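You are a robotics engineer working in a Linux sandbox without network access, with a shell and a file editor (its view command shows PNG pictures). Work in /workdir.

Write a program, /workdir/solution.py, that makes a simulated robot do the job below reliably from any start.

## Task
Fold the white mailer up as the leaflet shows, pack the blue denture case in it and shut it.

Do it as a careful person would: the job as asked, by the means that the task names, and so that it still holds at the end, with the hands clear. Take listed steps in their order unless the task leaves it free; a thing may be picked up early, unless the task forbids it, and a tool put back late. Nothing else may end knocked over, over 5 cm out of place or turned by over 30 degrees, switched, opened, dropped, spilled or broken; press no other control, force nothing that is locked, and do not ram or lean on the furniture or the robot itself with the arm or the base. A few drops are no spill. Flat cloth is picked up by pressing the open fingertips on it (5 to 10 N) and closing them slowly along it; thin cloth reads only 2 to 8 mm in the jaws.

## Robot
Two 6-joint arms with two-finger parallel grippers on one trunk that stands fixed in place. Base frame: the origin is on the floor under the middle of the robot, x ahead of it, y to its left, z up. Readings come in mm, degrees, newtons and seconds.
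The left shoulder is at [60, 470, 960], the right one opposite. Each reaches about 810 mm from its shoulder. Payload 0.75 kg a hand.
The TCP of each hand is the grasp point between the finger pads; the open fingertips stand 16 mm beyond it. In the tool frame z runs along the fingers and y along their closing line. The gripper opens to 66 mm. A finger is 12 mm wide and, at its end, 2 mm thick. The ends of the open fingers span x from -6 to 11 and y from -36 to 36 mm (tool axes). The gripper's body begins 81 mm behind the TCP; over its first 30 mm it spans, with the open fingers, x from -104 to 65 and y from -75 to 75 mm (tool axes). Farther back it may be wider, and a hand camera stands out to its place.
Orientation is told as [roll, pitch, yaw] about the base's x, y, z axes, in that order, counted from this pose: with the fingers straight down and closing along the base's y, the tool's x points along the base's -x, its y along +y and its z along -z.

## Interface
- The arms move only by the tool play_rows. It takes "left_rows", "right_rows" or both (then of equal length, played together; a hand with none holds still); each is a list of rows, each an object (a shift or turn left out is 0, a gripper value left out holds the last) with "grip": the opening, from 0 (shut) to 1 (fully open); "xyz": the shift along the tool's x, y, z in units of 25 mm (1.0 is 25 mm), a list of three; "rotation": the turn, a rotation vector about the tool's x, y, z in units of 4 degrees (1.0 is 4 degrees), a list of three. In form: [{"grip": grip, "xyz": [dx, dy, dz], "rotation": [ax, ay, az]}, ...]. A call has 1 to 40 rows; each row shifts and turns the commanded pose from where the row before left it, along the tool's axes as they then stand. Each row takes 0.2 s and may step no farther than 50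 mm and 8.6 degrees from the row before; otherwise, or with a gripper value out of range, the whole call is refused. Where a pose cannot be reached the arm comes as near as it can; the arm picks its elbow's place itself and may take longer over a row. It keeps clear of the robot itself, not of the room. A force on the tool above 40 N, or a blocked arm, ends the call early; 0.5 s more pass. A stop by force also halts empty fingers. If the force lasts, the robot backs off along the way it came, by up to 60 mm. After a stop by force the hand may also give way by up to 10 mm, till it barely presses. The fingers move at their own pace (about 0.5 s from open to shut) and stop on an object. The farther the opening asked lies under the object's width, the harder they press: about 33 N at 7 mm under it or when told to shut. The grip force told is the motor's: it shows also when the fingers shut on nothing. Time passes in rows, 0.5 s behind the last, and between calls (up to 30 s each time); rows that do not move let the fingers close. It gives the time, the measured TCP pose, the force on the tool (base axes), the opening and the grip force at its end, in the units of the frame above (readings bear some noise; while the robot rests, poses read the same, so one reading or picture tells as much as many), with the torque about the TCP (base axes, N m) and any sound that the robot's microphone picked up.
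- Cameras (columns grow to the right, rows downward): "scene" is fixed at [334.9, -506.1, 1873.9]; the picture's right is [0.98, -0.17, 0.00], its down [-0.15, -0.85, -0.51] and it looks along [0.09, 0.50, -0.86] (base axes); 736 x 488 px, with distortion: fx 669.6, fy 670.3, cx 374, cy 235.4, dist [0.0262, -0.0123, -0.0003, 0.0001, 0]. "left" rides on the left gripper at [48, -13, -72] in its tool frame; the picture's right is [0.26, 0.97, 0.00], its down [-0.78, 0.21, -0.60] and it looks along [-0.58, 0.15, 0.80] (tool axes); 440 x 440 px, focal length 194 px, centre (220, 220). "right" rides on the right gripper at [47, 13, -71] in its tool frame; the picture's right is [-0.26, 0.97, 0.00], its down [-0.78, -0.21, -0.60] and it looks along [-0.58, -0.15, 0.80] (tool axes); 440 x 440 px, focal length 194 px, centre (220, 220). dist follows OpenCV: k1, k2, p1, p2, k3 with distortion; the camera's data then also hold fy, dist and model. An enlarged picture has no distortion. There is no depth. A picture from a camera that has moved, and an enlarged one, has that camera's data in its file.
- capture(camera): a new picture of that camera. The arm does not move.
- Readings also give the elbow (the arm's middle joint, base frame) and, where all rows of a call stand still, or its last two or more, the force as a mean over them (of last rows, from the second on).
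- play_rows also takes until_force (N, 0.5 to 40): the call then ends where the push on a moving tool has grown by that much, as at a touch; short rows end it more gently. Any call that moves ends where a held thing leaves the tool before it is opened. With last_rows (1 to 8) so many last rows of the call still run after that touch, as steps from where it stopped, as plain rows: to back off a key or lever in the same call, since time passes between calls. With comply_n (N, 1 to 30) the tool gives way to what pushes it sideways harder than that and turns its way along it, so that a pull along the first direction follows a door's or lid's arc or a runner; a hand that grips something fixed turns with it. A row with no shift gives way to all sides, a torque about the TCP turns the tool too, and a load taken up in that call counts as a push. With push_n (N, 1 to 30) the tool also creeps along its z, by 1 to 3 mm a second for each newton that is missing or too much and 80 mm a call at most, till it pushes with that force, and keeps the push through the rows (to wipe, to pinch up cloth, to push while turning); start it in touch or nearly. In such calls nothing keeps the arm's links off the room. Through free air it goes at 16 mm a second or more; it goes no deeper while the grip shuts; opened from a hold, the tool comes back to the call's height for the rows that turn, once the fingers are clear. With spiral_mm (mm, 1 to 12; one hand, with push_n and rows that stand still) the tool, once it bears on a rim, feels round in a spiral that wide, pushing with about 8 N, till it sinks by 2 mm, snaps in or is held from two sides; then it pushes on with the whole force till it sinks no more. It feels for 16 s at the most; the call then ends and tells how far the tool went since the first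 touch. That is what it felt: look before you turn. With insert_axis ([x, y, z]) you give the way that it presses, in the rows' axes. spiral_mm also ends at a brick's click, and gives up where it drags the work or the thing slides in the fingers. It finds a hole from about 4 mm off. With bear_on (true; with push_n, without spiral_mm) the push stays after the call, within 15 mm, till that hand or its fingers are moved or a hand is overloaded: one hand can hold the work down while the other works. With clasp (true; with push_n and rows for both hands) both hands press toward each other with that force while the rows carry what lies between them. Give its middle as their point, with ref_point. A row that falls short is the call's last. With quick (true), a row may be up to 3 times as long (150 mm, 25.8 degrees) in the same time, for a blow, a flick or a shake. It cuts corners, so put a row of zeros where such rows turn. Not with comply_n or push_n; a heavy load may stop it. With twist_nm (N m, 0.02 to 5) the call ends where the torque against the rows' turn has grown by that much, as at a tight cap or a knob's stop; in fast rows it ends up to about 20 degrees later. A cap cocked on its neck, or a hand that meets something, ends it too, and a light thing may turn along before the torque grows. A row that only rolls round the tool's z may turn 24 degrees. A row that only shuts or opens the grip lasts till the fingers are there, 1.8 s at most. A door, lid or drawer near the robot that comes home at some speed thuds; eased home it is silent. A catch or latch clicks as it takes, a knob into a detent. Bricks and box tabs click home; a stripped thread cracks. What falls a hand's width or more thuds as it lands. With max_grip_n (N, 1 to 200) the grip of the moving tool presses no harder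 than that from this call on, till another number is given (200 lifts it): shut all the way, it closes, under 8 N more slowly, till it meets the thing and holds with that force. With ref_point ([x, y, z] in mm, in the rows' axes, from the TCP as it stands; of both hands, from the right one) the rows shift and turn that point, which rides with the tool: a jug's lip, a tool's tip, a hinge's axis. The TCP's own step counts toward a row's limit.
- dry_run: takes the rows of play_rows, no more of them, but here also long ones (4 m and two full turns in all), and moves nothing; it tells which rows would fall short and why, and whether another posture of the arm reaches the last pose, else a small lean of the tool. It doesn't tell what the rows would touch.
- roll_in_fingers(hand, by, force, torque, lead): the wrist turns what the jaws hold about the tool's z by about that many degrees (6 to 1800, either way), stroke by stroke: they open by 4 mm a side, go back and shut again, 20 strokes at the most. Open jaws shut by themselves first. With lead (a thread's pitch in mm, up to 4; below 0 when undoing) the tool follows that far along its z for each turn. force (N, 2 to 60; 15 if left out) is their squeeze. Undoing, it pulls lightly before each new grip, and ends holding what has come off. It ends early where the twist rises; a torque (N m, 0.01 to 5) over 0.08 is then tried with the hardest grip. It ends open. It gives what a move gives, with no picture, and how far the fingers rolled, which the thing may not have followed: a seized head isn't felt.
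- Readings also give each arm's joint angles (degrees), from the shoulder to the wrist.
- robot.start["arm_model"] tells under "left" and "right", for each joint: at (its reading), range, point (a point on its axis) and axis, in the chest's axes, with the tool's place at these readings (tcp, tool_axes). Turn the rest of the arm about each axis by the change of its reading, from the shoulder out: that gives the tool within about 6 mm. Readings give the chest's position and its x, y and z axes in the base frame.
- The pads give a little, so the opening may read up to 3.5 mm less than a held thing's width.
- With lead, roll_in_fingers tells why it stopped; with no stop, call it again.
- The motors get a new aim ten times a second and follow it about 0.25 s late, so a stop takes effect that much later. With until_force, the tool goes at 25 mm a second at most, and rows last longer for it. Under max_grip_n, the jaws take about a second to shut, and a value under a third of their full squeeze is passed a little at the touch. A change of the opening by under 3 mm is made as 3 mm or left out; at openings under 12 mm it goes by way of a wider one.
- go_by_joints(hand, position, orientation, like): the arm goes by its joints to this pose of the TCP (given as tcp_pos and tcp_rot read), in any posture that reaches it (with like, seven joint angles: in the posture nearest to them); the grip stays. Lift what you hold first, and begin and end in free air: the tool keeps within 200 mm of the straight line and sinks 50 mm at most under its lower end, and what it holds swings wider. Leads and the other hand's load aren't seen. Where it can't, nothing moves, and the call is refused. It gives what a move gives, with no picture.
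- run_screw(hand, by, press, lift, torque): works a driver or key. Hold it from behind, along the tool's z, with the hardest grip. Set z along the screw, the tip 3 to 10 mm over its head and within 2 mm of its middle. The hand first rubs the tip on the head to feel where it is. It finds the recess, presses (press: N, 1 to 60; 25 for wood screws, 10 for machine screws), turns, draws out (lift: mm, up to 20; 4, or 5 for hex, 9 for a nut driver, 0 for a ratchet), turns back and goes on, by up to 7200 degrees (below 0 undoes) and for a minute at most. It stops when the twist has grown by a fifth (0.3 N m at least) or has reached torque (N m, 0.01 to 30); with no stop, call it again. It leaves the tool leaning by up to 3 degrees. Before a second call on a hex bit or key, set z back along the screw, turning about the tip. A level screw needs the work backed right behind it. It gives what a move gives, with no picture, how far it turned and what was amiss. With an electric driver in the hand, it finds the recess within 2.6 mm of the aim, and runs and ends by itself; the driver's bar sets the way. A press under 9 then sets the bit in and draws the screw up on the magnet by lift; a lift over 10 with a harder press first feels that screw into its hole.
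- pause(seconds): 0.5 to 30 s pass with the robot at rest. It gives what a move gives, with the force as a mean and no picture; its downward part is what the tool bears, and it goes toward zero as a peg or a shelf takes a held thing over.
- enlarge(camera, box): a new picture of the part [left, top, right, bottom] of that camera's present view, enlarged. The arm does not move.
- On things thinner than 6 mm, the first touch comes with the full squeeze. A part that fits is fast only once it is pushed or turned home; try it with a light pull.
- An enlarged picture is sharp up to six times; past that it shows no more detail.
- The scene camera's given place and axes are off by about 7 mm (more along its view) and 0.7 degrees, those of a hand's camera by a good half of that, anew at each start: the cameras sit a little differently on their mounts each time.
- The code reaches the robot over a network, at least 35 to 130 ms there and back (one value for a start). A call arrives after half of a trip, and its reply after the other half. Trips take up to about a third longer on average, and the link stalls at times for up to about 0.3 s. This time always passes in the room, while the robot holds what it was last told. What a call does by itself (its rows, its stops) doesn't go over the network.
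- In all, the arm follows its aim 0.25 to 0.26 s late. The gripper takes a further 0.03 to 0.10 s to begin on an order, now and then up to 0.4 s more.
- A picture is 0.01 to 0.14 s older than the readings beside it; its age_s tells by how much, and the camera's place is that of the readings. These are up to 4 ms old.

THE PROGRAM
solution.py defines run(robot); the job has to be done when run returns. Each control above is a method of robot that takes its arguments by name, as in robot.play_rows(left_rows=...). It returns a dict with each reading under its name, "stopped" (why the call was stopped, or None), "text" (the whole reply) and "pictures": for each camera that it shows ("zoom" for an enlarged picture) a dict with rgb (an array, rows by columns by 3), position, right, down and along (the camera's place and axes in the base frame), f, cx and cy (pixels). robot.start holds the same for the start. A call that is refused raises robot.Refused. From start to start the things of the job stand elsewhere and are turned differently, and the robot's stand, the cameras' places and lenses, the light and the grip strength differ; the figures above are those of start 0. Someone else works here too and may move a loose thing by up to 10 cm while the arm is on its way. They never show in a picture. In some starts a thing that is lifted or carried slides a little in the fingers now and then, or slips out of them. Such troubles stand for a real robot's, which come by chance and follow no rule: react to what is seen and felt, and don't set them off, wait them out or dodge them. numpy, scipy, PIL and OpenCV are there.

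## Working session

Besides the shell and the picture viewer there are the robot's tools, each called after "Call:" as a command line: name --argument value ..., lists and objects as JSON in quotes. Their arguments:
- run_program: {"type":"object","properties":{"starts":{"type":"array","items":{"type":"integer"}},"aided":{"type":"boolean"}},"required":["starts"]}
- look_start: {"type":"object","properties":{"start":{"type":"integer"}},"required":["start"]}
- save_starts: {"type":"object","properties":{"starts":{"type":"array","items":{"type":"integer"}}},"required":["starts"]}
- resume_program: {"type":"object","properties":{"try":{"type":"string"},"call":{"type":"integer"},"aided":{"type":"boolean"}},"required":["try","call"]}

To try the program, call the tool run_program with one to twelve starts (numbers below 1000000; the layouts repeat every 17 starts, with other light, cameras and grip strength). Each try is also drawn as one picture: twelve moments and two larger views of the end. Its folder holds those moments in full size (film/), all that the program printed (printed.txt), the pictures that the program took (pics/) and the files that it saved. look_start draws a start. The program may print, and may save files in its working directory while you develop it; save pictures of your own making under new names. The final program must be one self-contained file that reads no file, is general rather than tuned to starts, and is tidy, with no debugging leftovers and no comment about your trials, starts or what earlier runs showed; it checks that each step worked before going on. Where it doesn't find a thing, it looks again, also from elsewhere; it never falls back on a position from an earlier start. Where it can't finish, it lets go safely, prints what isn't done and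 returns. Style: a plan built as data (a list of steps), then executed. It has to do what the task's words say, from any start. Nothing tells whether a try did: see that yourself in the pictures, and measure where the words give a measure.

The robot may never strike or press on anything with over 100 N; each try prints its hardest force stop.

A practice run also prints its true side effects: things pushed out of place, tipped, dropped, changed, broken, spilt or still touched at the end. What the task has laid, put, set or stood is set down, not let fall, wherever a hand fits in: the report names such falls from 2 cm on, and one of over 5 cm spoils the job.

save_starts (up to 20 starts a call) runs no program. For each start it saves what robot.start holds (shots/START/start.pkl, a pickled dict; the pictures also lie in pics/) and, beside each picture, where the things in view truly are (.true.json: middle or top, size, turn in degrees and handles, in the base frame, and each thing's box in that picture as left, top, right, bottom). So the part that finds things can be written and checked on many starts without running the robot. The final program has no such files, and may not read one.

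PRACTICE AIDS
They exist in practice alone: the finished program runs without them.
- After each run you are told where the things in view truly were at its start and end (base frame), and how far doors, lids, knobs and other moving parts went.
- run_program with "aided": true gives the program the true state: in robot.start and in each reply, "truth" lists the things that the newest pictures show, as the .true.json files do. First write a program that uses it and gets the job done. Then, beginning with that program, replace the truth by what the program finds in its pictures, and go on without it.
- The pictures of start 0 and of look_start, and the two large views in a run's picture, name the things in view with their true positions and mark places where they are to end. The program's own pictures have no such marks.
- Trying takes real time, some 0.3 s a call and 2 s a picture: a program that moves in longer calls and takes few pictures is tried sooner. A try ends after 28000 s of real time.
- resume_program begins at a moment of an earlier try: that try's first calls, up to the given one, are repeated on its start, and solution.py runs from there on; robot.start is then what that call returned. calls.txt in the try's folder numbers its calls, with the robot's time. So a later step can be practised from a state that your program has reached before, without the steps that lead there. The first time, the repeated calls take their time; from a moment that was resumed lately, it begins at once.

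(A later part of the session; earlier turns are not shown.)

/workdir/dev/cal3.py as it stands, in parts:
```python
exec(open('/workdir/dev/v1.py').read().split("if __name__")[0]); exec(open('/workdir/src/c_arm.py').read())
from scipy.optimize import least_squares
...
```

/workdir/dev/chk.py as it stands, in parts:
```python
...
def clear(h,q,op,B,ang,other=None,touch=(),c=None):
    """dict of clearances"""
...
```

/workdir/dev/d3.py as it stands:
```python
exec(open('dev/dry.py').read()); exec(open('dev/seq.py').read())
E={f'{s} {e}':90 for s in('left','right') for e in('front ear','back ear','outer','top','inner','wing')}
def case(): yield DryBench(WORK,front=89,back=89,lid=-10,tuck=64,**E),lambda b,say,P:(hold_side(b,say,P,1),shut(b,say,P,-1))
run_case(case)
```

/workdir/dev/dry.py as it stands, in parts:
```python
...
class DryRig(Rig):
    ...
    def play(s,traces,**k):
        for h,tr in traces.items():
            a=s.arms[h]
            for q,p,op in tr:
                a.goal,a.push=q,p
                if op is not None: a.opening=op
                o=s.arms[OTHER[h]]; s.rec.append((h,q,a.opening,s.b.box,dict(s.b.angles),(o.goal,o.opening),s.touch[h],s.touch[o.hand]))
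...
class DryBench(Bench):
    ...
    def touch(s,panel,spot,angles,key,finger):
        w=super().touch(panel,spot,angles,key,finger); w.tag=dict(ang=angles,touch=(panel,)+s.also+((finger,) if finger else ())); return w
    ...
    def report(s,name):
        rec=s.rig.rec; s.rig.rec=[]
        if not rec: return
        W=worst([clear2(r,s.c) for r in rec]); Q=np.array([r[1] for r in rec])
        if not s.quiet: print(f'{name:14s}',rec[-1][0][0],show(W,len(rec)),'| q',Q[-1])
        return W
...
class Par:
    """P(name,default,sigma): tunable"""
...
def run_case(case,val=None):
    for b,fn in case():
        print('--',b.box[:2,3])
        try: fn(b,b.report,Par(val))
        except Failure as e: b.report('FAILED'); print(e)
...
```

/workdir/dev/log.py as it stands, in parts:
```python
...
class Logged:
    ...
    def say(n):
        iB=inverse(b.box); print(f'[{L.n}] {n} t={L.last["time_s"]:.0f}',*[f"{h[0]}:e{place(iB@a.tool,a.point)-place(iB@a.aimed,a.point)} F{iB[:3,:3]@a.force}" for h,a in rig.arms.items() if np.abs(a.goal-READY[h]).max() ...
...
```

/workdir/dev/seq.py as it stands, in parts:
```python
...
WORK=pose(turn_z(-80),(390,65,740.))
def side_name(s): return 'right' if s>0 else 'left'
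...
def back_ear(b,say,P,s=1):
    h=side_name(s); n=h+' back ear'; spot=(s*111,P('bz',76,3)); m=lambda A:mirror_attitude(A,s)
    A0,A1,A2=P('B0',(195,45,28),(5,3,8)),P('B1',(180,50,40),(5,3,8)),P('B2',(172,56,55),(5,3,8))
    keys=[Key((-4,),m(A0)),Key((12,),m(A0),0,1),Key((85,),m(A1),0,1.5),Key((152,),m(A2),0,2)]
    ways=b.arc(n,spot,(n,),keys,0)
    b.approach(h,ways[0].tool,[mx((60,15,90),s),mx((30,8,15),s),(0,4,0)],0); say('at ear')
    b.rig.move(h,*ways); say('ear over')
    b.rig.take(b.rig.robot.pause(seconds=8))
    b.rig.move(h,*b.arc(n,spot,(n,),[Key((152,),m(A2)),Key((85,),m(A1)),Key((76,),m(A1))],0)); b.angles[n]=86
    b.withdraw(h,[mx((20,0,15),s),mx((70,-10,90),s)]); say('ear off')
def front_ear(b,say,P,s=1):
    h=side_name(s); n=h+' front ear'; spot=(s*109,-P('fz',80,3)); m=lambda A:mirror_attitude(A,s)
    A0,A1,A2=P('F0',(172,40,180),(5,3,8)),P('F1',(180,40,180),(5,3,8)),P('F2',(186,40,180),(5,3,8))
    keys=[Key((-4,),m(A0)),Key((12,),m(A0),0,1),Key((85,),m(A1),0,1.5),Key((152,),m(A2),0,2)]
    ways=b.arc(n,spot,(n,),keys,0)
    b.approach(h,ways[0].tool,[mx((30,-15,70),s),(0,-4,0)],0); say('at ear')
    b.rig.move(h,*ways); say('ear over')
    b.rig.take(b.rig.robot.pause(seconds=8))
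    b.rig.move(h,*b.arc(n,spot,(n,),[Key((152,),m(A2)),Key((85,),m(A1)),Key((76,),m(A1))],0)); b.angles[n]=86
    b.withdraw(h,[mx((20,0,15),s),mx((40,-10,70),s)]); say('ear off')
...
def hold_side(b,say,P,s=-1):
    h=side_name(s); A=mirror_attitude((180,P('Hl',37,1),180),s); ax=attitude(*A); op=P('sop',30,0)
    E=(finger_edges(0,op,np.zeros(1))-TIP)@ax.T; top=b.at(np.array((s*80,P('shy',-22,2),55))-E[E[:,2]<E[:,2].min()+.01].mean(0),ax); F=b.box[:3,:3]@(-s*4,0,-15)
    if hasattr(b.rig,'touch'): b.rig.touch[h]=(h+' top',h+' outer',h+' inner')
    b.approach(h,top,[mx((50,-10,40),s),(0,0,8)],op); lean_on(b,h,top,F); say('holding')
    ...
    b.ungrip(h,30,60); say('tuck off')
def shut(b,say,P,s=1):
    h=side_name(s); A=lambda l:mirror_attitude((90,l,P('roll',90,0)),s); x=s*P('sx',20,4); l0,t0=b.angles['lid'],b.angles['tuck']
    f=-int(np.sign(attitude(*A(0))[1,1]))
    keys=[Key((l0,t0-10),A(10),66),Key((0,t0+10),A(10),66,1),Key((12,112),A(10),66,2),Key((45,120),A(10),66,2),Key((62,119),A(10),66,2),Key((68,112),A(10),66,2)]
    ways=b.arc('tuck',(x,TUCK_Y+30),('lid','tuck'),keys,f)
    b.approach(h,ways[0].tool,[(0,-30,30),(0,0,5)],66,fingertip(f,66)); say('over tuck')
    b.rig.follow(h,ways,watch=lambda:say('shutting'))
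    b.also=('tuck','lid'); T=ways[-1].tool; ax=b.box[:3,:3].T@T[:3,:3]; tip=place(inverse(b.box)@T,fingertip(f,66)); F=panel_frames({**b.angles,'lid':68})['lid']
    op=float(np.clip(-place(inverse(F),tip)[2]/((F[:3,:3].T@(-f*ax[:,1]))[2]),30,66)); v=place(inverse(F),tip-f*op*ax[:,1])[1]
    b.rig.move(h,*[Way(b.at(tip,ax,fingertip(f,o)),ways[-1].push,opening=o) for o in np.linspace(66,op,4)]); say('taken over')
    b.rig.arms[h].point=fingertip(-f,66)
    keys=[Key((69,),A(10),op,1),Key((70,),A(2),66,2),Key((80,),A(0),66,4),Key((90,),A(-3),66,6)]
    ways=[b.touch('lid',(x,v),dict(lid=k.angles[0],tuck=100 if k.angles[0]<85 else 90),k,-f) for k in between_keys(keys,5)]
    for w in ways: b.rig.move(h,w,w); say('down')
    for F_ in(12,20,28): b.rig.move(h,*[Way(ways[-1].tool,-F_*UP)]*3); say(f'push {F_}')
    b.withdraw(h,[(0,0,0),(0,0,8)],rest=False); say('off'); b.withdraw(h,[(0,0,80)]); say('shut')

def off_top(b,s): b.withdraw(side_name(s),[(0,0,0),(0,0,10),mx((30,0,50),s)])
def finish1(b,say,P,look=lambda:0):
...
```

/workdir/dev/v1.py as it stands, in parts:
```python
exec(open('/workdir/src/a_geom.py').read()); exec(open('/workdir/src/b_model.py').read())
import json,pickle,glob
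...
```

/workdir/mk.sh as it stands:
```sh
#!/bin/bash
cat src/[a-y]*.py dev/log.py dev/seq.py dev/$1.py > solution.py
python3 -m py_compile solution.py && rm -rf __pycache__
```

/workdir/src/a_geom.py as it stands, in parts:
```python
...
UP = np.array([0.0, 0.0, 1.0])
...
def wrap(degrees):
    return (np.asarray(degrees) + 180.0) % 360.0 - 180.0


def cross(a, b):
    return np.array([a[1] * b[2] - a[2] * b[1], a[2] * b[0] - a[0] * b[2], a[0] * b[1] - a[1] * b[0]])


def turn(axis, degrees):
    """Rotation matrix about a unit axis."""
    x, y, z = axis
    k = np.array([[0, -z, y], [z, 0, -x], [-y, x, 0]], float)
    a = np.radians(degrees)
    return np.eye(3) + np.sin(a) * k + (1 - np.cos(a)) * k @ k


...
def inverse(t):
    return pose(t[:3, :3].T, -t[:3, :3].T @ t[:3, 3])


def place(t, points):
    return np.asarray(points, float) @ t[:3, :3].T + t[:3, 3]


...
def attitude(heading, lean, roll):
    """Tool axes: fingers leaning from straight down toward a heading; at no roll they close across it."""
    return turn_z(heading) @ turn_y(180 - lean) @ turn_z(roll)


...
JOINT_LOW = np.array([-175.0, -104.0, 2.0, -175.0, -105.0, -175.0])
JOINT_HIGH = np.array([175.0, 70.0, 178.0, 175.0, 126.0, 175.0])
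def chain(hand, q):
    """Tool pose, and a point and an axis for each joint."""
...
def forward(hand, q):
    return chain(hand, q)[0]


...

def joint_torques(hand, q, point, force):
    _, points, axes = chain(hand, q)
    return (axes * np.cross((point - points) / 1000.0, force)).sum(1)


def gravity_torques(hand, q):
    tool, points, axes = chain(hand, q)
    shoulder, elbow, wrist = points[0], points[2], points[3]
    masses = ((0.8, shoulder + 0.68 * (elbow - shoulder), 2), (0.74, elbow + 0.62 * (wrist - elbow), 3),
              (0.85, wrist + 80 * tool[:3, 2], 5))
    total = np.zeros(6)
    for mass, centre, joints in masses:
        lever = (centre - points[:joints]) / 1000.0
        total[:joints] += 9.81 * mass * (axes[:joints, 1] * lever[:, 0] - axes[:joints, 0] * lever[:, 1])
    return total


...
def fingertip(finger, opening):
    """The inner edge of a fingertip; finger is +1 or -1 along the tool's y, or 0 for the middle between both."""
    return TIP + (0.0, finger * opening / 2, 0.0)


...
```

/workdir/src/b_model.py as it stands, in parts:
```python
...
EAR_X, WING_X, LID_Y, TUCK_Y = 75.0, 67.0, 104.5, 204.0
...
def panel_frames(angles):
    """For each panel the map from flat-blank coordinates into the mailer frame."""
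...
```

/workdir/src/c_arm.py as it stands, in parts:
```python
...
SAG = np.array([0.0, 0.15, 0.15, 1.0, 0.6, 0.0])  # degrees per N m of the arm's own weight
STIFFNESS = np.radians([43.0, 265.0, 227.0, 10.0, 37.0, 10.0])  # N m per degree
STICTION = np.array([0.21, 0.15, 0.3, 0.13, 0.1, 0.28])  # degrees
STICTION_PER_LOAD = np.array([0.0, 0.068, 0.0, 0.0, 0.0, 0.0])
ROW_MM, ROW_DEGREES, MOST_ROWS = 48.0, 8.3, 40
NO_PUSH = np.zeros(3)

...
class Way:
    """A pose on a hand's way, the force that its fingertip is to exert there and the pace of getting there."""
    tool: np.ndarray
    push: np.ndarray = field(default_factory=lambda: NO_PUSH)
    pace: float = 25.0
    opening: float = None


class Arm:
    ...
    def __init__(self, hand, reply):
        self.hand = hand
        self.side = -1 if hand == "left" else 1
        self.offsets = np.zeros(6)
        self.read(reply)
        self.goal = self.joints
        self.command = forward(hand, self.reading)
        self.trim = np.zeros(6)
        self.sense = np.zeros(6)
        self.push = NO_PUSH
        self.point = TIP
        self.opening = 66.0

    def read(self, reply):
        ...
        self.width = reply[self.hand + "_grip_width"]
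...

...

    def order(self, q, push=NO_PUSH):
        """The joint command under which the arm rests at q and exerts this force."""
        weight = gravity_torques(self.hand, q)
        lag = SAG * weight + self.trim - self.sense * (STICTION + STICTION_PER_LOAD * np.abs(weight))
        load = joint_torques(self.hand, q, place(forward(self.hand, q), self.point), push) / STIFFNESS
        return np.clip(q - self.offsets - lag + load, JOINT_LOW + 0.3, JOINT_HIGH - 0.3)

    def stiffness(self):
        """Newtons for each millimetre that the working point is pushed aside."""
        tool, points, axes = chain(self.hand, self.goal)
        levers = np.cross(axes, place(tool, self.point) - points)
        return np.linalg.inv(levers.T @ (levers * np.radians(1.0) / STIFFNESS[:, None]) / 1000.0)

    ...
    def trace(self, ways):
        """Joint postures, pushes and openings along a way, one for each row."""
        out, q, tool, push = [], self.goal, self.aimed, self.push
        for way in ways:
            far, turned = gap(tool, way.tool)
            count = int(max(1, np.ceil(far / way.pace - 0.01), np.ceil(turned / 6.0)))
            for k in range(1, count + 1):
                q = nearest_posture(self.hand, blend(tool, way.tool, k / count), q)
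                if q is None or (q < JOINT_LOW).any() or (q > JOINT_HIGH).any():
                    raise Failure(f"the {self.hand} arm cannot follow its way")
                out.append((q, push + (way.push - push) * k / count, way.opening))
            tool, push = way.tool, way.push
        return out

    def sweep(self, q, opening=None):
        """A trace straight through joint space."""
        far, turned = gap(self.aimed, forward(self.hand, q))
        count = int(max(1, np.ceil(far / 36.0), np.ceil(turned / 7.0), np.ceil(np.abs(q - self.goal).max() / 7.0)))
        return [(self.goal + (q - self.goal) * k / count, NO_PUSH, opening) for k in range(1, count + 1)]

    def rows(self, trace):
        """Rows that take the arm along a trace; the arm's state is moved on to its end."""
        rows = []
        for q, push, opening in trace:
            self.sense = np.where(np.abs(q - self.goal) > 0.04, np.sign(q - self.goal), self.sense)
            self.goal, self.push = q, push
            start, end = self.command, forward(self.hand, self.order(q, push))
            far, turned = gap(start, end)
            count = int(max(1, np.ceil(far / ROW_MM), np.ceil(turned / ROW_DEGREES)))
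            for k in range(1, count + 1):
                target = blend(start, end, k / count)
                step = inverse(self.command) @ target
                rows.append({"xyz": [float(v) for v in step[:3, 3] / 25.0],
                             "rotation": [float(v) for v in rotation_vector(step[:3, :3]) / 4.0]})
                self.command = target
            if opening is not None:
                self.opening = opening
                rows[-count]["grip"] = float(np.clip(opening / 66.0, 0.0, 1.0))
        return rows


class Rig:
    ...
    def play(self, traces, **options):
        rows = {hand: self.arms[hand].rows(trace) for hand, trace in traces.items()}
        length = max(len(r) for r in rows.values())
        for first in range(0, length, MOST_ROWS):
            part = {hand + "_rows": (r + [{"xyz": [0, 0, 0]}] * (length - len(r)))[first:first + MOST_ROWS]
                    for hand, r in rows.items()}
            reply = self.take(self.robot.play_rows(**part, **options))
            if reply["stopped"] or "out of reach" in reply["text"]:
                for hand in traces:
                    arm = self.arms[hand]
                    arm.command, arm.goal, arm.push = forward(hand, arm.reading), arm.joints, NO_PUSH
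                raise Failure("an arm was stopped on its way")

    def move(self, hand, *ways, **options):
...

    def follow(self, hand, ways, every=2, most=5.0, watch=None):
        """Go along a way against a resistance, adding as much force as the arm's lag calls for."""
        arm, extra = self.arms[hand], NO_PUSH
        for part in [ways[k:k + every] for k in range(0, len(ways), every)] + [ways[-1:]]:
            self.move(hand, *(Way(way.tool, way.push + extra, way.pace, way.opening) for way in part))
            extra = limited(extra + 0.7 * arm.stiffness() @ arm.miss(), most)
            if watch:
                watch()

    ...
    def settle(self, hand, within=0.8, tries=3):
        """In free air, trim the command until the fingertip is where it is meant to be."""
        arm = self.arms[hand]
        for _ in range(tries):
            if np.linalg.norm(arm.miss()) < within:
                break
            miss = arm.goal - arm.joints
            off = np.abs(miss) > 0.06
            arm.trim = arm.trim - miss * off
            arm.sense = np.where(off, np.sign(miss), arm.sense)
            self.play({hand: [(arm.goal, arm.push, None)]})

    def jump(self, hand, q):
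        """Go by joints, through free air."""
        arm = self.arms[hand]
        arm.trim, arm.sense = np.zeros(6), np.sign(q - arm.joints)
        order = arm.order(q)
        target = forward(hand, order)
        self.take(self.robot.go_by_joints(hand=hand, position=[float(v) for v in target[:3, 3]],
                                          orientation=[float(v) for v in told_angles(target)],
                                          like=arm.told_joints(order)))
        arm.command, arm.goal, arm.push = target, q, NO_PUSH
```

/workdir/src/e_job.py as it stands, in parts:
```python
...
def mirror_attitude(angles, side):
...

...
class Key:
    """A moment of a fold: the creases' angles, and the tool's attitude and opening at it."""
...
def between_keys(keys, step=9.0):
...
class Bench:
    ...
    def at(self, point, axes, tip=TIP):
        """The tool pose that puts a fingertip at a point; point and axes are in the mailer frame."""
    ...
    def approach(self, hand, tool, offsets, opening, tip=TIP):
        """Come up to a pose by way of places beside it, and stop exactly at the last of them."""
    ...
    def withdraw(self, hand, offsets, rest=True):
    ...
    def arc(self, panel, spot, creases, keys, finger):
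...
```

```bash
cd /workdir; python3 - <<'E'
s=open('src/c_arm.py').read()
s=s.replace("NO_PUSH = np.zeros(3)","NO_PUSH, NO_AID = np.zeros(3), np.zeros(6)")
s=s.replace("    opening: float = None\n","    opening: float = None\n    aid: np.ndarray = field(default_factory=lambda: NO_AID)\n")
s=s.replace("        self.push = NO_PUSH\n        self.point","        self.load = NO_AID\n        self.point")
a=s.index("    def order("); b=s.index("    def stiffness(")
s=s[:a]+'''    def order(self, q, load=NO_AID):
        """The joint command under which the arm rests at q, with its joints wound up by a load."""
        weight = gravity_torques(self.hand, q)
        lag = SAG * weight + self.trim - self.sense * (STICTION + STICTION_PER_LOAD * np.abs(weight))
        return np.clip(q - self.offsets - lag + load, JOINT_LOW + 0.3, JOINT_HIGH - 0.3)

    def levers(self, q):
        """How the working point moves with each joint, in metres for a radian."""
        tool, points, axes = chain(self.hand, q)
        return np.cross(axes, place(tool, self.point) - points) / 1000.0

'''+s[b:]
s=s.replace('''        tool, points, axes = chain(self.hand, self.goal)
        levers = np.cross(axes, place(tool, self.point) - points)
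        return np.linalg.inv(levers.T @ (levers * np.radians(1.0) / STIFFNESS[:, None]) / 1000.0)''','''        levers = self.levers(self.goal)
        return np.linalg.inv(1000.0 * levers.T @ (levers * np.radians(1.0) / STIFFNESS[:, None]))''')
s=s.replace("pushes and openings","loads and openings").replace("out, q, tool, push = [], self.goal, self.aimed, self.push","out, q, tool, load = [], self.goal, self.aimed, self.load")
s=s.replace("""                out.append((q, push + (way.push - push) * k / count, way.opening))
            tool, push = way.tool, way.push""","""                wanted = self.levers(q) @ way.push / STIFFNESS + way.aid
                out.append((q, load + (wanted - load) * k / count, way.opening))
            tool, load = way.tool, wanted""")
s=s.replace("* k / count, NO_PUSH, opening)","* k / count, NO_AID, opening)").replace("for q, push, opening in trace:","for q, load, opening in trace:").replace("self.goal, self.push = q, push","self.goal, self.load = q, load").replace("self.order(q, push)","self.order(q, load)")
s=s.replace("arm.goal, arm.push = forward(hand, arm.reading), arm.joints, NO_PUSH","arm.goal, arm.load = forward(hand, arm.reading), arm.joints, NO_AID").replace("(arm.goal, arm.push, None)","(arm.goal, arm.load, None)").replace("arm.goal, arm.push = target, q, NO_PUSH","arm.goal, arm.load = target, q, NO_AID")
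a=s.index("        arm, extra = self.arms[hand], NO_PUSH\n        for part"); b=s.index("            if watch:")
s=s[:a]+'''        arm, aid = self.arms[hand], NO_AID
        for part in [ways[k:k + every] for k in range(0, len(ways), every)] + [ways[-1:]]:
            self.move(hand, *(Way(way.tool, way.push, way.pace, way.opening, aid) for way in part))
            bound = most * np.maximum(np.linalg.norm(arm.levers(arm.goal), axis=1), 0.03) / STIFFNESS
            aid = np.clip(aid + 0.7 * (arm.goal - arm.joints), -bound, bound)
'''+s[b:]
s=s.replace("adding as much force as the arm's lag calls for","helping each joint that lags with up to the most force")
open('src/c_arm.py','w').write(s)
s=open('src/a_geom.py').read(); a=s.index('def joint_torques'); b=s.index('def gravity_torques'); open('src/a_geom.py','w').write(s[:a]+s[b:])
s=open('dev/dry.py').read(); open('dev/dry.py','w').write(s.replace("a.goal,a.push=q,p","a.goal,a.load=q,p"))
s=open('dev/seq.py').read()
a=s.index('def shut('); b=s.index('def off_top(')
s=s[:a]+'''def shut(b,say,P,s=1):
    h=side_name(s); A=lambda l:mirror_attitude((90,l,P('roll',90,0)),s); x=s*P('sx',12,4); l0,t0=b.angles['lid'],b.angles['tuck']
    f=-int(np.sign(attitude(*A(0))[1,1])); op=36; b.also=('tuck','lid')
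    keys=[Key((l0,t0-8),A(6),op),Key((0,t0+10),A(6),op,1),Key((12,110),A(4),op,2),Key((30,118),A(6),op,2),Key((45,121),A(14),op,2),Key((62,121),A(28),op,2),Key((68,117),A(30),op,2)]
    ways=b.arc('tuck',(x,TUCK_Y+30),('lid','tuck'),keys,f)
    for w,k in zip(ways,between_keys(keys)):
        w.push=-k.force*b.box[:3,:3]@panel_frames({**b.angles,'lid':k.angles[0]})['lid'][:3,1]
        if hasattr(b.rig,'touch'): print(np.round(k.angles),place(inverse(b.box@panel_frames({**b.angles,'lid':k.angles[0]})['lid'])@w.tool,fingertip(-f,op)).round(1).tolist())
    b.approach(h,ways[0].tool,[(0,-30,30),(0,0,5)],op,fingertip(f,op)); say('over tuck')
    b.rig.follow(h,ways,watch=lambda:say('shutting'))
    v=place(inverse(b.box@panel_frames({**b.angles,'lid':68})['lid'])@ways[-1].tool,fingertip(-f,op))[1]
    b.rig.arms[h].point=fingertip(-f,66)
    keys=[Key((68,),A(28),op,1),Key((69,),A(22),46,1),Key((70,),A(16),56,1),Key((71,),A(12),66,1),Key((80,),A(8),66,3),Key((90,),A(6),66,4)]
    ways=[b.touch('lid',(x,v),dict(lid=k.angles[0],tuck=100 if k.angles[0]<85 else 90),k,-f) for k in between_keys(keys,5)]
    b.rig.follow(h,ways,2,8,watch=lambda:say('down'))
    for F_ in(10,18,26): b.rig.move(h,*[Way(ways[-1].tool,-F_*UP)]*3); say(f'push {F_}')
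    b.withdraw(h,[(0,0,0),(0,0,8)],rest=False); say('off'); b.withdraw(h,[(0,0,30)],rest=False); say('off'); b.withdraw(h,[(0,-30,80)]); say('shut')
'''+s[b:]
open('dev/seq.py','w').write(s)
E
python3 dev/d3.py | cut -c1-130
```

```text
-- [390.  65.]
holding        r sing=41 body=21 fing=3 | q [43. 40. 88. 50. 41. 88.]
[-10  56] [-12.0, 233.8, -9.8]
[-8. 60.] [-12.0, 230.3, -8.7]
[-5. 65.] [-12.0, 226.6, -7.7]
[-2. 70.] [-12.0, 222.7, -6.8]
[ 0. 74.] [-12.0, 218.8, -6.1]
[ 2. 80.] [-12.0, 214.1, -5.2]
[ 4. 86.] [-12.0, 209.2, -4.7]
[ 6. 92.] [-12.0, 204.4, -4.5]
[ 8. 98.] [-12.0, 199.8, -4.6]
[ 10. 104.] [-12.0, 195.2, -5.0]
[ 12. 110.] [-12.0, 190.7, -5.6]
[ 18. 113.] [-12.0, 186.1, -5.5]
[ 24. 115.] [-12.0, 181.5, -5.1]
[ 30. 118.] [-12.0, 177.1, -4.5]
[ 38. 120.] [-12.0, 174.4, -3.9]
[ 45. 121.] [-12.0, 171.8, -3.3]
[ 54. 121.] [-12.0, 171.0, -2.8]
[ 62. 121.] [-12.0, 170.2, -2.3]
[ 65. 119.] [-12.0, 170.1, -1.1]
[ 68. 117.] [-12.0, 170.0, 0.1]
over tuck      l arms=69 body=23 fing=3 | q [ -46.   39.   55.    5.   83. -146.]
FAILED         l body=11 !fing=2(f-1/lid@17/18) arms=29 !joint=2(q6@17/18) | q [ -60.   32.   88.   24.   55. -173.]
the left arm cannot follow its way
```

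```bash
cd /workdir; python3 - <<'E'
s=open('dev/seq.py').read()
s=s.replace("A=lambda l:mirror_attitude((90,l,P('roll',90,0)),s)","A=lambda l:cupping(l,P('sway',22,5),P('roll',0,0),s)")
s=s.replace("        if hasattr(b.rig,'touch'): print(np.round(k.angles)","        if 0: print(np.round(k.angles)")
s+='''
def cupping(lean,sway,roll,s):
    R=turn((1,0,0),lean)@attitude(180,sway,roll); z=R[:,2]; hd=np.degrees(np.arctan2(z[1],z[0]))%360; ln=np.degrees(np.arccos(-z[2])); M=attitude(hd,ln,0).T@R
    return mirror_attitude((hd,ln,roll+wrap(np.degrees(np.arctan2(M[1,0],M[0,0]))-roll)),s)
'''
open('dev/seq.py','w').write(s)
E
cat > dev/d3.py <<'E'
exec(open('dev/dry.py').read()); exec(open('dev/seq.py').read())
E={f'{s} {e}':90 for s in('left','right') for e in('front ear','back ear','outer','top','inner','wing')}
for roll in(0,180):
  for sw in(12,22,32):
    b=DryBench(WORK,front=89,back=89,lid=-8,tuck=64,**E); P=Par(dict(roll=np.array(roll),sway=np.array(sw)))
    try: hold_side(b,lambda n:b.rig.rec.clear(),P,1); shut(b,lambda n:None,P,-1); b.report(f'{roll} {sw}')
    except Failure as e: b.report(f'FAIL {roll} {sw}')
E
python3 dev/d3.py | cut -c1-170
```

```text
0 12           l !arms=10(box@41/69) sing=35 body=11 !fing=-2(f-1/tuck@32/69) | q [-25. -22. 112.   0.  75.   0.]
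0 22           l arms=30 sing=20 body=11 !fing=-2(f-1/tuck@32/68) | q [-25. -22. 112.   0.  75.   0.]
0 32           l arms=55 !sing=5(@34/68) body=11 !fing=-3(f-1/tuck@32/68) | q [-25. -22. 112.   0.  75.   0.]
FAIL 180 12    l arms=41 !joint=3(q6@39/40) sing=36 body=11 !fing=1(f-1/lid@39/40) | q [ -57.   26.  100.   23.   36. -172.]
FAIL 180 22    l arms=52 !joint=6(q6@38/39) sing=20 body=11 !fing=1(f-1/lid@38/39) | q [ -55.   22.  109.   22.   20. -169.]
FAIL 180 32    l arms=65 !sing=5(@37/38) body=11 !fing=1(f-1/lid@35/38) | q [ -52.   21.  116.    5.    5. -151.]
```

```bash
cd /workdir; sed -i "s/P('sway',22,5),P('roll'/P('sway',20,5),P('roll'/" dev/seq.py; ./mk.sh e17; cat > dev/pp.sh <<'E'
#!/bin/bash
# pp.sh RUN from-call  : compact prints
awk -F'[][]' -v n=$2 '/^\[/{k=$2+0} k>=n' runs/$1_*/printed.txt | sed -E 's/\[([0-9]+)\.0, (-?[0-9]+)\.0, ([0-9]+)\.0\]/(\1,\2,\3)/; s/ t=[0-9]+//; s/ +/ /g' | cut -c1-${3:-170}
E
chmod +x dev/pp.sh
```

```text
(no output)
```

Call:
resume_program --try "039_start10" --call 274 --aided true

```text
start 10: the program ran to its end; ended at 756 s after 163 calls; force stops 0; side effects: none; picture: runs/046_start10/film.png
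truly, at the start (base frame, mm): white mailer middle [429.0, 57.0, 741.0], turned -40.0 degrees; blue denture case middle [570.0, -127.0, 754.0], turned 92.0 degrees; white mailer inside top [431.0, 60.0, 743.0], turned -40.0 degrees; white mailer left back ear middle [404.0, 178.0, 741.0], turned to 0.0 degrees (shut 90.0, open 0.0); white mailer left wall top middle [325.0, 144.0, 741.0], turned to 0.0 degrees (shut 90.0, open 0.0); white mailer left outer wall middle [348.0, 125.0, 741.0], turned to -0.0 degrees (shut 90.0, open 0.0); white mailer left inner wall middle [303.0, 163.0, 741.0], turned to 0.0 degrees (shut 90.0, open 0.0); white mailer left lid wing middle [463.0, 231.0, 741.0], turned to 0.0 degrees (shut 90.0, open 0.0); white mailer back wall middle [479.0, 117.0, 741.0], turned to -0.0 degrees (shut 90.0, open 0.0); white mailer left front ear middle [305.0, 61.0, 741.0], turned to -0.0 degrees (shut 90.0, open 0.0); white mailer lid middle [528.0, 175.0, 741.0], turned to -0.0 degrees (shut 90.0, open 0.0); white mailer front wall middle [379.0, -2.0, 741.0], turned to 0.0 degrees (shut 90.0, open 0.0); white mailer tuck flap middle [575.0, 231.0, 741.0], turned to -0.0 degrees (shut 90.0, open 0.0); white mailer right front ear middle [454.0, -64.0, 741.0], turned to -0.0 degrees (shut 90.0, open 0.0); white mailer right back ear middle [552.0, 53.0, 741.0], turned to 0.0 degrees (shut 90.0, open 0.0); white mailer right lid wing middle [594.0, 120.0, 741.0], turned to 0.0 degrees (shut 90.0, open 0.0)
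truly, at the end (base frame, mm): white mailer middle [384.0, 70.0, 741.0], turned -76.0 degrees; blue denture case middle [392.0, 72.0, 757.0], turned 104.0 degrees; white mailer inside top [388.0, 71.0, 743.0], turned -76.0 degrees; white mailer left lid wing middle [367.0, 135.0, 811.0], turned to 92.3 degrees (shut 90.0, open 0.0); white mailer left wall top middle [366.0, 143.0, 794.0], turned to 94.2 degrees (shut 90.0, open 0.0); white mailer left outer wall middle [365.0, 147.0, 768.0], turned to 89.5 degrees (shut 90.0, open 0.0); white mailer tuck flap middle [336.0, 59.0, 848.0], turned to 58.5 degrees (shut 90.0, open 0.0); white mailer left inner wall middle [367.0, 140.0, 768.0], turned to 85.0 degrees (shut 90.0, open 0.0); white mailer lid middle [395.0, 73.0, 825.0], turned to 51.1 degrees (shut 90.0, open 0.0); leaflet middle [621.0, 400.0, 873.0], turned -53.0 degrees; white mailer back wall middle [433.0, 83.0, 768.0], turned to 90.9 degrees (shut 90.0, open 0.0); white mailer front wall middle [334.0, 58.0, 768.0], turned to 90.7 degrees (shut 90.0, open 0.0); white mailer right lid wing middle [399.0, 5.0, 811.0], turned to 90.7 degrees (shut 90.0, open 0.0); white mailer right wall top middle [402.0, -3.0, 794.0], turned to 93.9 degrees (shut 90.0, open 0.0)
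truly, parts that move: white mailer left back ear turns from 90 (shut) to 0 (open) degrees: 0 at the start, 0 to 0 on the way, 0 at the end; white mailer left wall top turns from 90 (shut) to 0 (open) degrees: 0 at the start, 0 to 95 on the way, 94.2 at the end; white mailer left outer wall turns from 90 (shut) to 0 (open) degrees: -0 at the start, -0 to 90.5 on the way, 89.5 at the end; white mailer left inner wall turns from 90 (shut) to 0 (open) degrees: 0 at the start, 0 to 102.2 on the way, 85 at the end; white mailer left lid wing turns from 90 (shut) to 0 (open) degrees: 0 at the start, 0 to 155.3 on the way, 92.3 at the end; white mailer back wall turns from 90 (shut) to 0 (open) degrees: -0 at the start, -0 to 91.5 on the way, 90.9 at the end; white mailer left front ear turns from 90 (shut) to 0 (open) degrees: -0 at the start, -0 to -0 on the way, -0 at the end; white mailer lid turns from 90 (shut) to 0 (open) degrees: -0 at the start, -22.5 to 86.5 on the way, 51.1 at the end
70.0, 741.0] y-76.0 t0 llw=92 lid=86 rlw=91 tf=47
[153] push 10 t=742 l:e[-1.3 -2.2  1.4] F[ 2.4 -0.1 10.3] r:e[ 0.7 -2.4 -2.5] F[ 2.2  1.5 19.7] [384.0, 70.0, 741.0] y-76.0 t0 llw=92 lid=86 rlw=91 tf=46
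[154] push 18 t=743 l:e[-1.2 -2.3  1.4] F[ 6.   3.4 14.8] r:e[ 0.7 -2.4 -2.5] F[ 2.5  2.4 19.5] [384.0, 70.0, 741.0] y-76.0 t0 llw=92 lid=86 rlw=91 tf=45
[155] push 26 t=744 l:e[-1.4 -2.6  1.1] F[10.6  5.1 20.7] r:e[ 0.1 -2.6 -2.1] F[ 0.3  2.8 18.9] [384.0, 70.0, 741.0] y-76.0 t0 llw=92 lid=86 rlw=91 tf=41
[156] off t=746 l:e[-1.2  0.1  1.8] F[ 1.1 -0.1 -0.7] r:e[ 0.5 -2.3 -2.1] F[ 2.3  1.7 19.8] [384.0, 70.0, 742.0] y-76.0 t0 llw=92 lid=79 rlw=91 tf=56
[157] off t=746 l:e[-2.6  1.4 -0.8] F[ 0.3  0.4 -1.8] r:e[ 0.5 -2.3 -2.1] F[ 2.3  1.7 20.6] [384.0, 70.0, 742.0] y-76.0 t0 llw=92 lid=57 rlw=91 tf=58
[159] shut t=750 r:e[ 0.3 -2.9 -2.4] F[ 3.9  3.9 20.6] [384.0, 70.0, 742.0] y-76.0 t0 llw=92 lid=51 rlw=91 tf=58
[162] end t=756 [384.0, 70.0, 741.0] y-76.0 t0 llw=92 lid=51 rlw=91 tf=58
```

```bash
cd /workdir; dev/pp.sh 046 120 | sed -E 's/r:e[^(]*//' | head -32
```

```text
[120] wing off l:e[-0. 0.8 -0.3] F[-0.1 5.7 25.2] (385,70,741) y-76.0 t0 llw=92 lid=-7 rlw=91 tf=64
[123] end (385,70,741) y-76.0 t0 llw=92 lid=-7 rlw=91 tf=64
[131] holding (385,70,742) y-76.0 t0 llw=92 lid=-7 rlw=91 tf=64
[136] over tuck l:e[ 0.6 -0.7 -1. ] F[-1.1 -0.2 1. ] (385,70,742) y-76.0 t0 llw=92 lid=-7 rlw=91 tf=64
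[137] shutting l:e[-1.6 -0.6 -0.4] F[ 4.2 3.4 -1.2] (385,70,742) y-76.0 t0 llw=92 lid=-6 rlw=91 tf=65
[138] shutting l:e[-1.2 2.2 -0. ] F[3.9 2.8 0.1] (385,70,742) y-76.0 t0 llw=92 lid=-2 rlw=91 tf=76
[139] shutting l:e[-0.8 0.6 2.8] F[3.7 3.4 1.1] (385,70,742) y-76.0 t0 llw=92 lid=2 rlw=91 tf=83
[140] shutting l:e[-1.2 0.7 -0.2] F[-0. 0.6 4.6] (385,70,742) y-76.0 t0 llw=92 lid=6 rlw=91 tf=100
[141] shutting l:e[-0.6 0.9 0.4] F[-1.1 -0. 4. ] (385,70,741) y-76.0 t0 llw=92 lid=10 rlw=91 tf=113
[142] shutting l:e[0.3 4.2 3.5] F[3.9 0.4 3.3] (385,70,741) y-76.0 t0 llw=92 lid=14 rlw=91 tf=117
[143] shutting l:e[2. 5.7 4.4] F[2.2 1.9 4. ] (385,70,741) y-76.0 t0 llw=92 lid=25 rlw=91 tf=124
[144] shutting l:e[ 1.2 -3. -1. ] F[ 0.9 -0.8 5.9] (385,70,741) y-76.0 t0 llw=92 lid=50 rlw=91 tf=120
[145] shutting l:e[ 0.2 -2.2 -0.4] F[ 4.1 -1.2 4.4] (385,70,741) y-76.0 t0 llw=92 lid=62 rlw=91 tf=118
[146] shutting l:e[ 0.4 -2.4 0.4] F[ 2.9 -1.2 4.2] (385,70,741) y-76.0 t0 llw=92 lid=66 rlw=91 tf=117
[147] shutting l:e[ 0.1 -1.9 0.2] F[ 4.5 -1.8 3.4] (385,70,741) y-76.0 t0 llw=92 lid=66 rlw=91 tf=117
[148] down l:e[-2.3 0.4 1.7] F[ 0.4 1.1 -0.2] (384,70,742) y-76.0 t0 llw=92 lid=65 rlw=91 tf=104
[149] down l:e[-1.8 3.2 2. ] F[-0.6 1.2 -0.7] (384,70,742) y-76.0 t0 llw=92 lid=65 rlw=91 tf=72
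[150] down l:e[-1.8 -4.3 -2.7] F[-2.4 -0.5 2.2] (383,70,742) y-75.0 t0 llw=92 lid=80 rlw=91 tf=70
[151] down l:e[-1.8 -3. 2. ] F[-8.7 -3.6 12.4] (383,70,741) y-75.0 t0 llw=92 lid=86 rlw=91 tf=51
[152] down l:e[-1.1 -2. 1.4] F[-13.4 -6.5 16.3] (384,70,741) y-76.0 t0 llw=92 lid=86 rlw=91 tf=47
[153] push 10 l:e[-1.3 -2.2 1.4] F[ 2.4 -0.1 10.3] (384,70,741) y-76.0 t0 llw=92 lid=86 rlw=91 tf=46
[154] push 18 l:e[-1.2 -2.3 1.4] F[ 6. 3.4 14.8] (384,70,741) y-76.0 t0 llw=92 lid=86 rlw=91 tf=45
[155] push 26 l:e[-1.4 -2.6 1.1] F[10.6 5.1 20.7] (384,70,741) y-76.0 t0 llw=92 lid=86 rlw=91 tf=41
[156] off l:e[-1.2 0.1 1.8] F[ 1.1 -0.1 -0.7] (384,70,742) y-76.0 t0 llw=92 lid=79 rlw=91 tf=56
[157] off l:e[-2.6 1.4 -0.8] F[ 0.3 0.4 -1.8] (384,70,742) y-76.0 t0 llw=92 lid=57 rlw=91 tf=58
[159] shut (384,70,742) y-76.0 t0 llw=92 lid=51 rlw=91 tf=58
[162] end (384,70,741) y-76.0 t0 llw=92 lid=51 rlw=91 tf=58
 
```

```bash
cd /workdir; python3 - <<'E'
s=open('dev/seq.py').read()
a=s.index('def shut('); b=s.index('def off_top(')
s=s[:a]+'''def cup(b,s,x,lid,tuck,r,clear,op,force,sway=20):
    """front tip on the tuck, rear tip `clear` off the lid"""
    F=panel_frames({**b.angles,'lid':lid,'tuck':tuck}); front=place(F['tuck'],(x,TUCK_Y+r,0)); n=F['lid'][:3,2]; up=F['lid'][:3,1]
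    across=-clear-place(inverse(F['lid']),front)[2]; chord=across*n-np.sqrt(max(op**2-across**2,0))*up*np.sign(tuck-60+1e-9)**2
    lean=max(4,np.degrees(np.arctan2(chord[2],chord[1]))) if lid>5 else 5
    ax=attitude(*cupping(lean,sway,0,s)); f=-int(np.sign(ax[1,1]))
    w=Way(b.at(front+(0,0,2),ax,fingertip(f,op)),-force*b.box[:3,:3]@up,12,op); w.tag=dict(ang=dict(lid=lid,tuck=tuck),touch=('tuck','lid')); w.lean=lean; w.f=f; return w
def shut(b,say,P,s=1):
    h=side_name(s); A=lambda l:cupping(l,20,0,s); x=s*P('sx',12,4); l0,t0=b.angles['lid'],b.angles['tuck']; op=36; b.also=('tuck','lid')
    keys=between_keys([Key((l0,t0-8),(30,5),op),Key((0,t0+10),(30,5),op,1),Key((12,110),(30,5),op,2),Key((30,117),(30,4),op,2),Key((45,119),(30,2),op,2),Key((62,118),(29,1),op,2),Key((69,112),(25,0),op,2),Key((77,100),(17,-1),op,2)])
    ways=[cup(b,s,x,*k.angles,*k.attitude,op,k.force) for k in keys]; f=ways[0].f
    if hasattr(b.rig,'touch'): print([round(w.lean) for w in ways])
    b.approach(h,ways[0].tool,[(0,-30,30),(0,0,5)],op,fingertip(f,op)); say('over tuck')
    b.rig.follow(h,ways,watch=lambda:say('shutting'))
    v=place(inverse(b.box@panel_frames({**b.angles,'lid':77})['lid'])@ways[-1].tool,fingertip(-f,op))[1]; l=ways[-1].lean
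    b.rig.arms[h].point=fingertip(-f,66)
    keys=[Key((78,),A(l),op,2),Key((78,),A(l-3),46,2),Key((78,),A(l-6),56,2),Key((79,),A(l-8),66,2),Key((91,),A(6),66,4)]
    ways=[b.touch('lid',(x,v),dict(lid=k.angles[0],tuck=100 if k.angles[0]<80 else 90),k,-f) for k in between_keys(keys,4)]
    b.rig.follow(h,ways,2,8,watch=lambda:say('down'))
    for F_ in(10,18,26): b.rig.move(h,*[Way(ways[-1].tool,-F_*UP)]*3); say(f'push {F_}')
    b.withdraw(h,[(0,0,0),(0,0,8)],rest=False); say('off'); b.withdraw(h,[(0,0,30)],rest=False); say('off'); b.withdraw(h,[(0,-30,80)]); say('shut')
'''+s[b:]
s=s.replace("*up*np.sign(tuck-60+1e-9)**2","*up")
open('dev/seq.py','w').write(s)
E
cat > dev/d3.py <<'E'
exec(open('dev/dry.py').read()); exec(open('dev/seq.py').read())
E={f'{s} {e}':90 for s in('left','right') for e in('front ear','back ear','outer','top','inner','wing')}
def case(): yield DryBench(WORK,front=89,back=89,lid=-8,tuck=64,**E),lambda b,say,P:(hold_side(b,say,P,1),shut(b,say,P,-1))
run_case(case)
E
python3 dev/d3.py | cut -c1-170; ./mk.sh e17
```

```text
-- [390.  65.]
holding        r sing=41 body=18 fing=3 | q [43. 40. 88. 50. 41. 88.]
[5, 5, 5, 5, 5, 5, 5, 7, 5, 4, 4, 4, 5, 8, 12, 18, 24, 23, 22, 20, 17, 15]
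over tuck      l body=21 fing=3 | q [-41.  27.  77. -10.  57.  44.]
push 10        l body=11 !fing=-1(f-1/tuck@24/34) arms=26 sing=23 | q [-54.  28. 104.  -8.  28.  34.]
push 18        l fing=3 arms=26 sing=28 | q [-54.  28. 104.  -8.  28.  34.]
push 26        l fing=3 arms=26 sing=28 | q [-54.  28. 104.  -8.  28.  34.]
off            l fing=3 arms=26 sing=28 | q [-54.  27. 104.  -8.  29.  33.]
off            l fing=3 arms=42 sing=31 | q [-54.  24. 102.  -7.  34.  32.]
shut           l fing=3 arms=71 sing=36 | q [-25. -22. 112.   0.  75.   0.]
```

```bash
cd /workdir; ls; wc -l src/*.py dev/*.py; cat dev/e17.py
```

```text
dev
dump.py
geo.py
mk.sh
pics
rect.py
runs
shots
solution.py
src
start0
   186 src/a_geom.py
    93 src/b_model.py
   200 src/c_arm.py
   122 src/e_job.py
    26 dev/cal1.py
    27 dev/cal2.py
    27 dev/cal3.py
    19 dev/cal4.py
    54 dev/chk.py
     6 dev/d1.py
     9 dev/d2.py
     4 dev/d3.py
   139 dev/dry.py
    27 dev/e1.py
    32 dev/e10.py
     8 dev/e11.py
     9 dev/e12.py
     7 dev/e13.py
    16 dev/e14.py
    10 dev/e15.py
     9 dev/e16.py
    10 dev/e17.py
    25 dev/e2.py
    15 dev/e3.py
    27 dev/e4.py
    37 dev/e5.py
    22 dev/e6.py
    22 dev/e7.py
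    28 dev/e8.py
    27 dev/e9.py
    16 dev/edge0.py
    13 dev/k1.py
     7 dev/lg.py
   108 dev/lib0.py
    79 dev/log.py
     9 dev/lw.py
    33 dev/maps.py
    15 dev/mont.py
   219 dev/seq.py
    19 dev/sil.py
    59 dev/v1.py
  1820 total
SHOW=('lid','llw','rlw','tf')
def main(L):
    b,look,say=bench(L,resume=True); look(); say('start')
    finish1(b,say,P0,look)
    pack(b,say,P0,case_frame(L)); look(); print(place(inverse(true_frame(L)),L.truth['blue denture case']['centre']))
    hold_case(b,say,P0,1); wing(b,say,P0,-1); off_case(b,1); look()
    hold_case(b,say,P0,-1); wing(b,say,P0,1); off_case(b,-1); look(); say('end')
    if min(b.angles['left wing'],b.angles['right wing'])>70:
        hold_side(b,say,P0,1); look(False); shut(b,say,P0,-1); off_side(b,1); look(); say('end'); shot(L,place(b.box,(0,0,50)),70)
    print(' '*1500)
```

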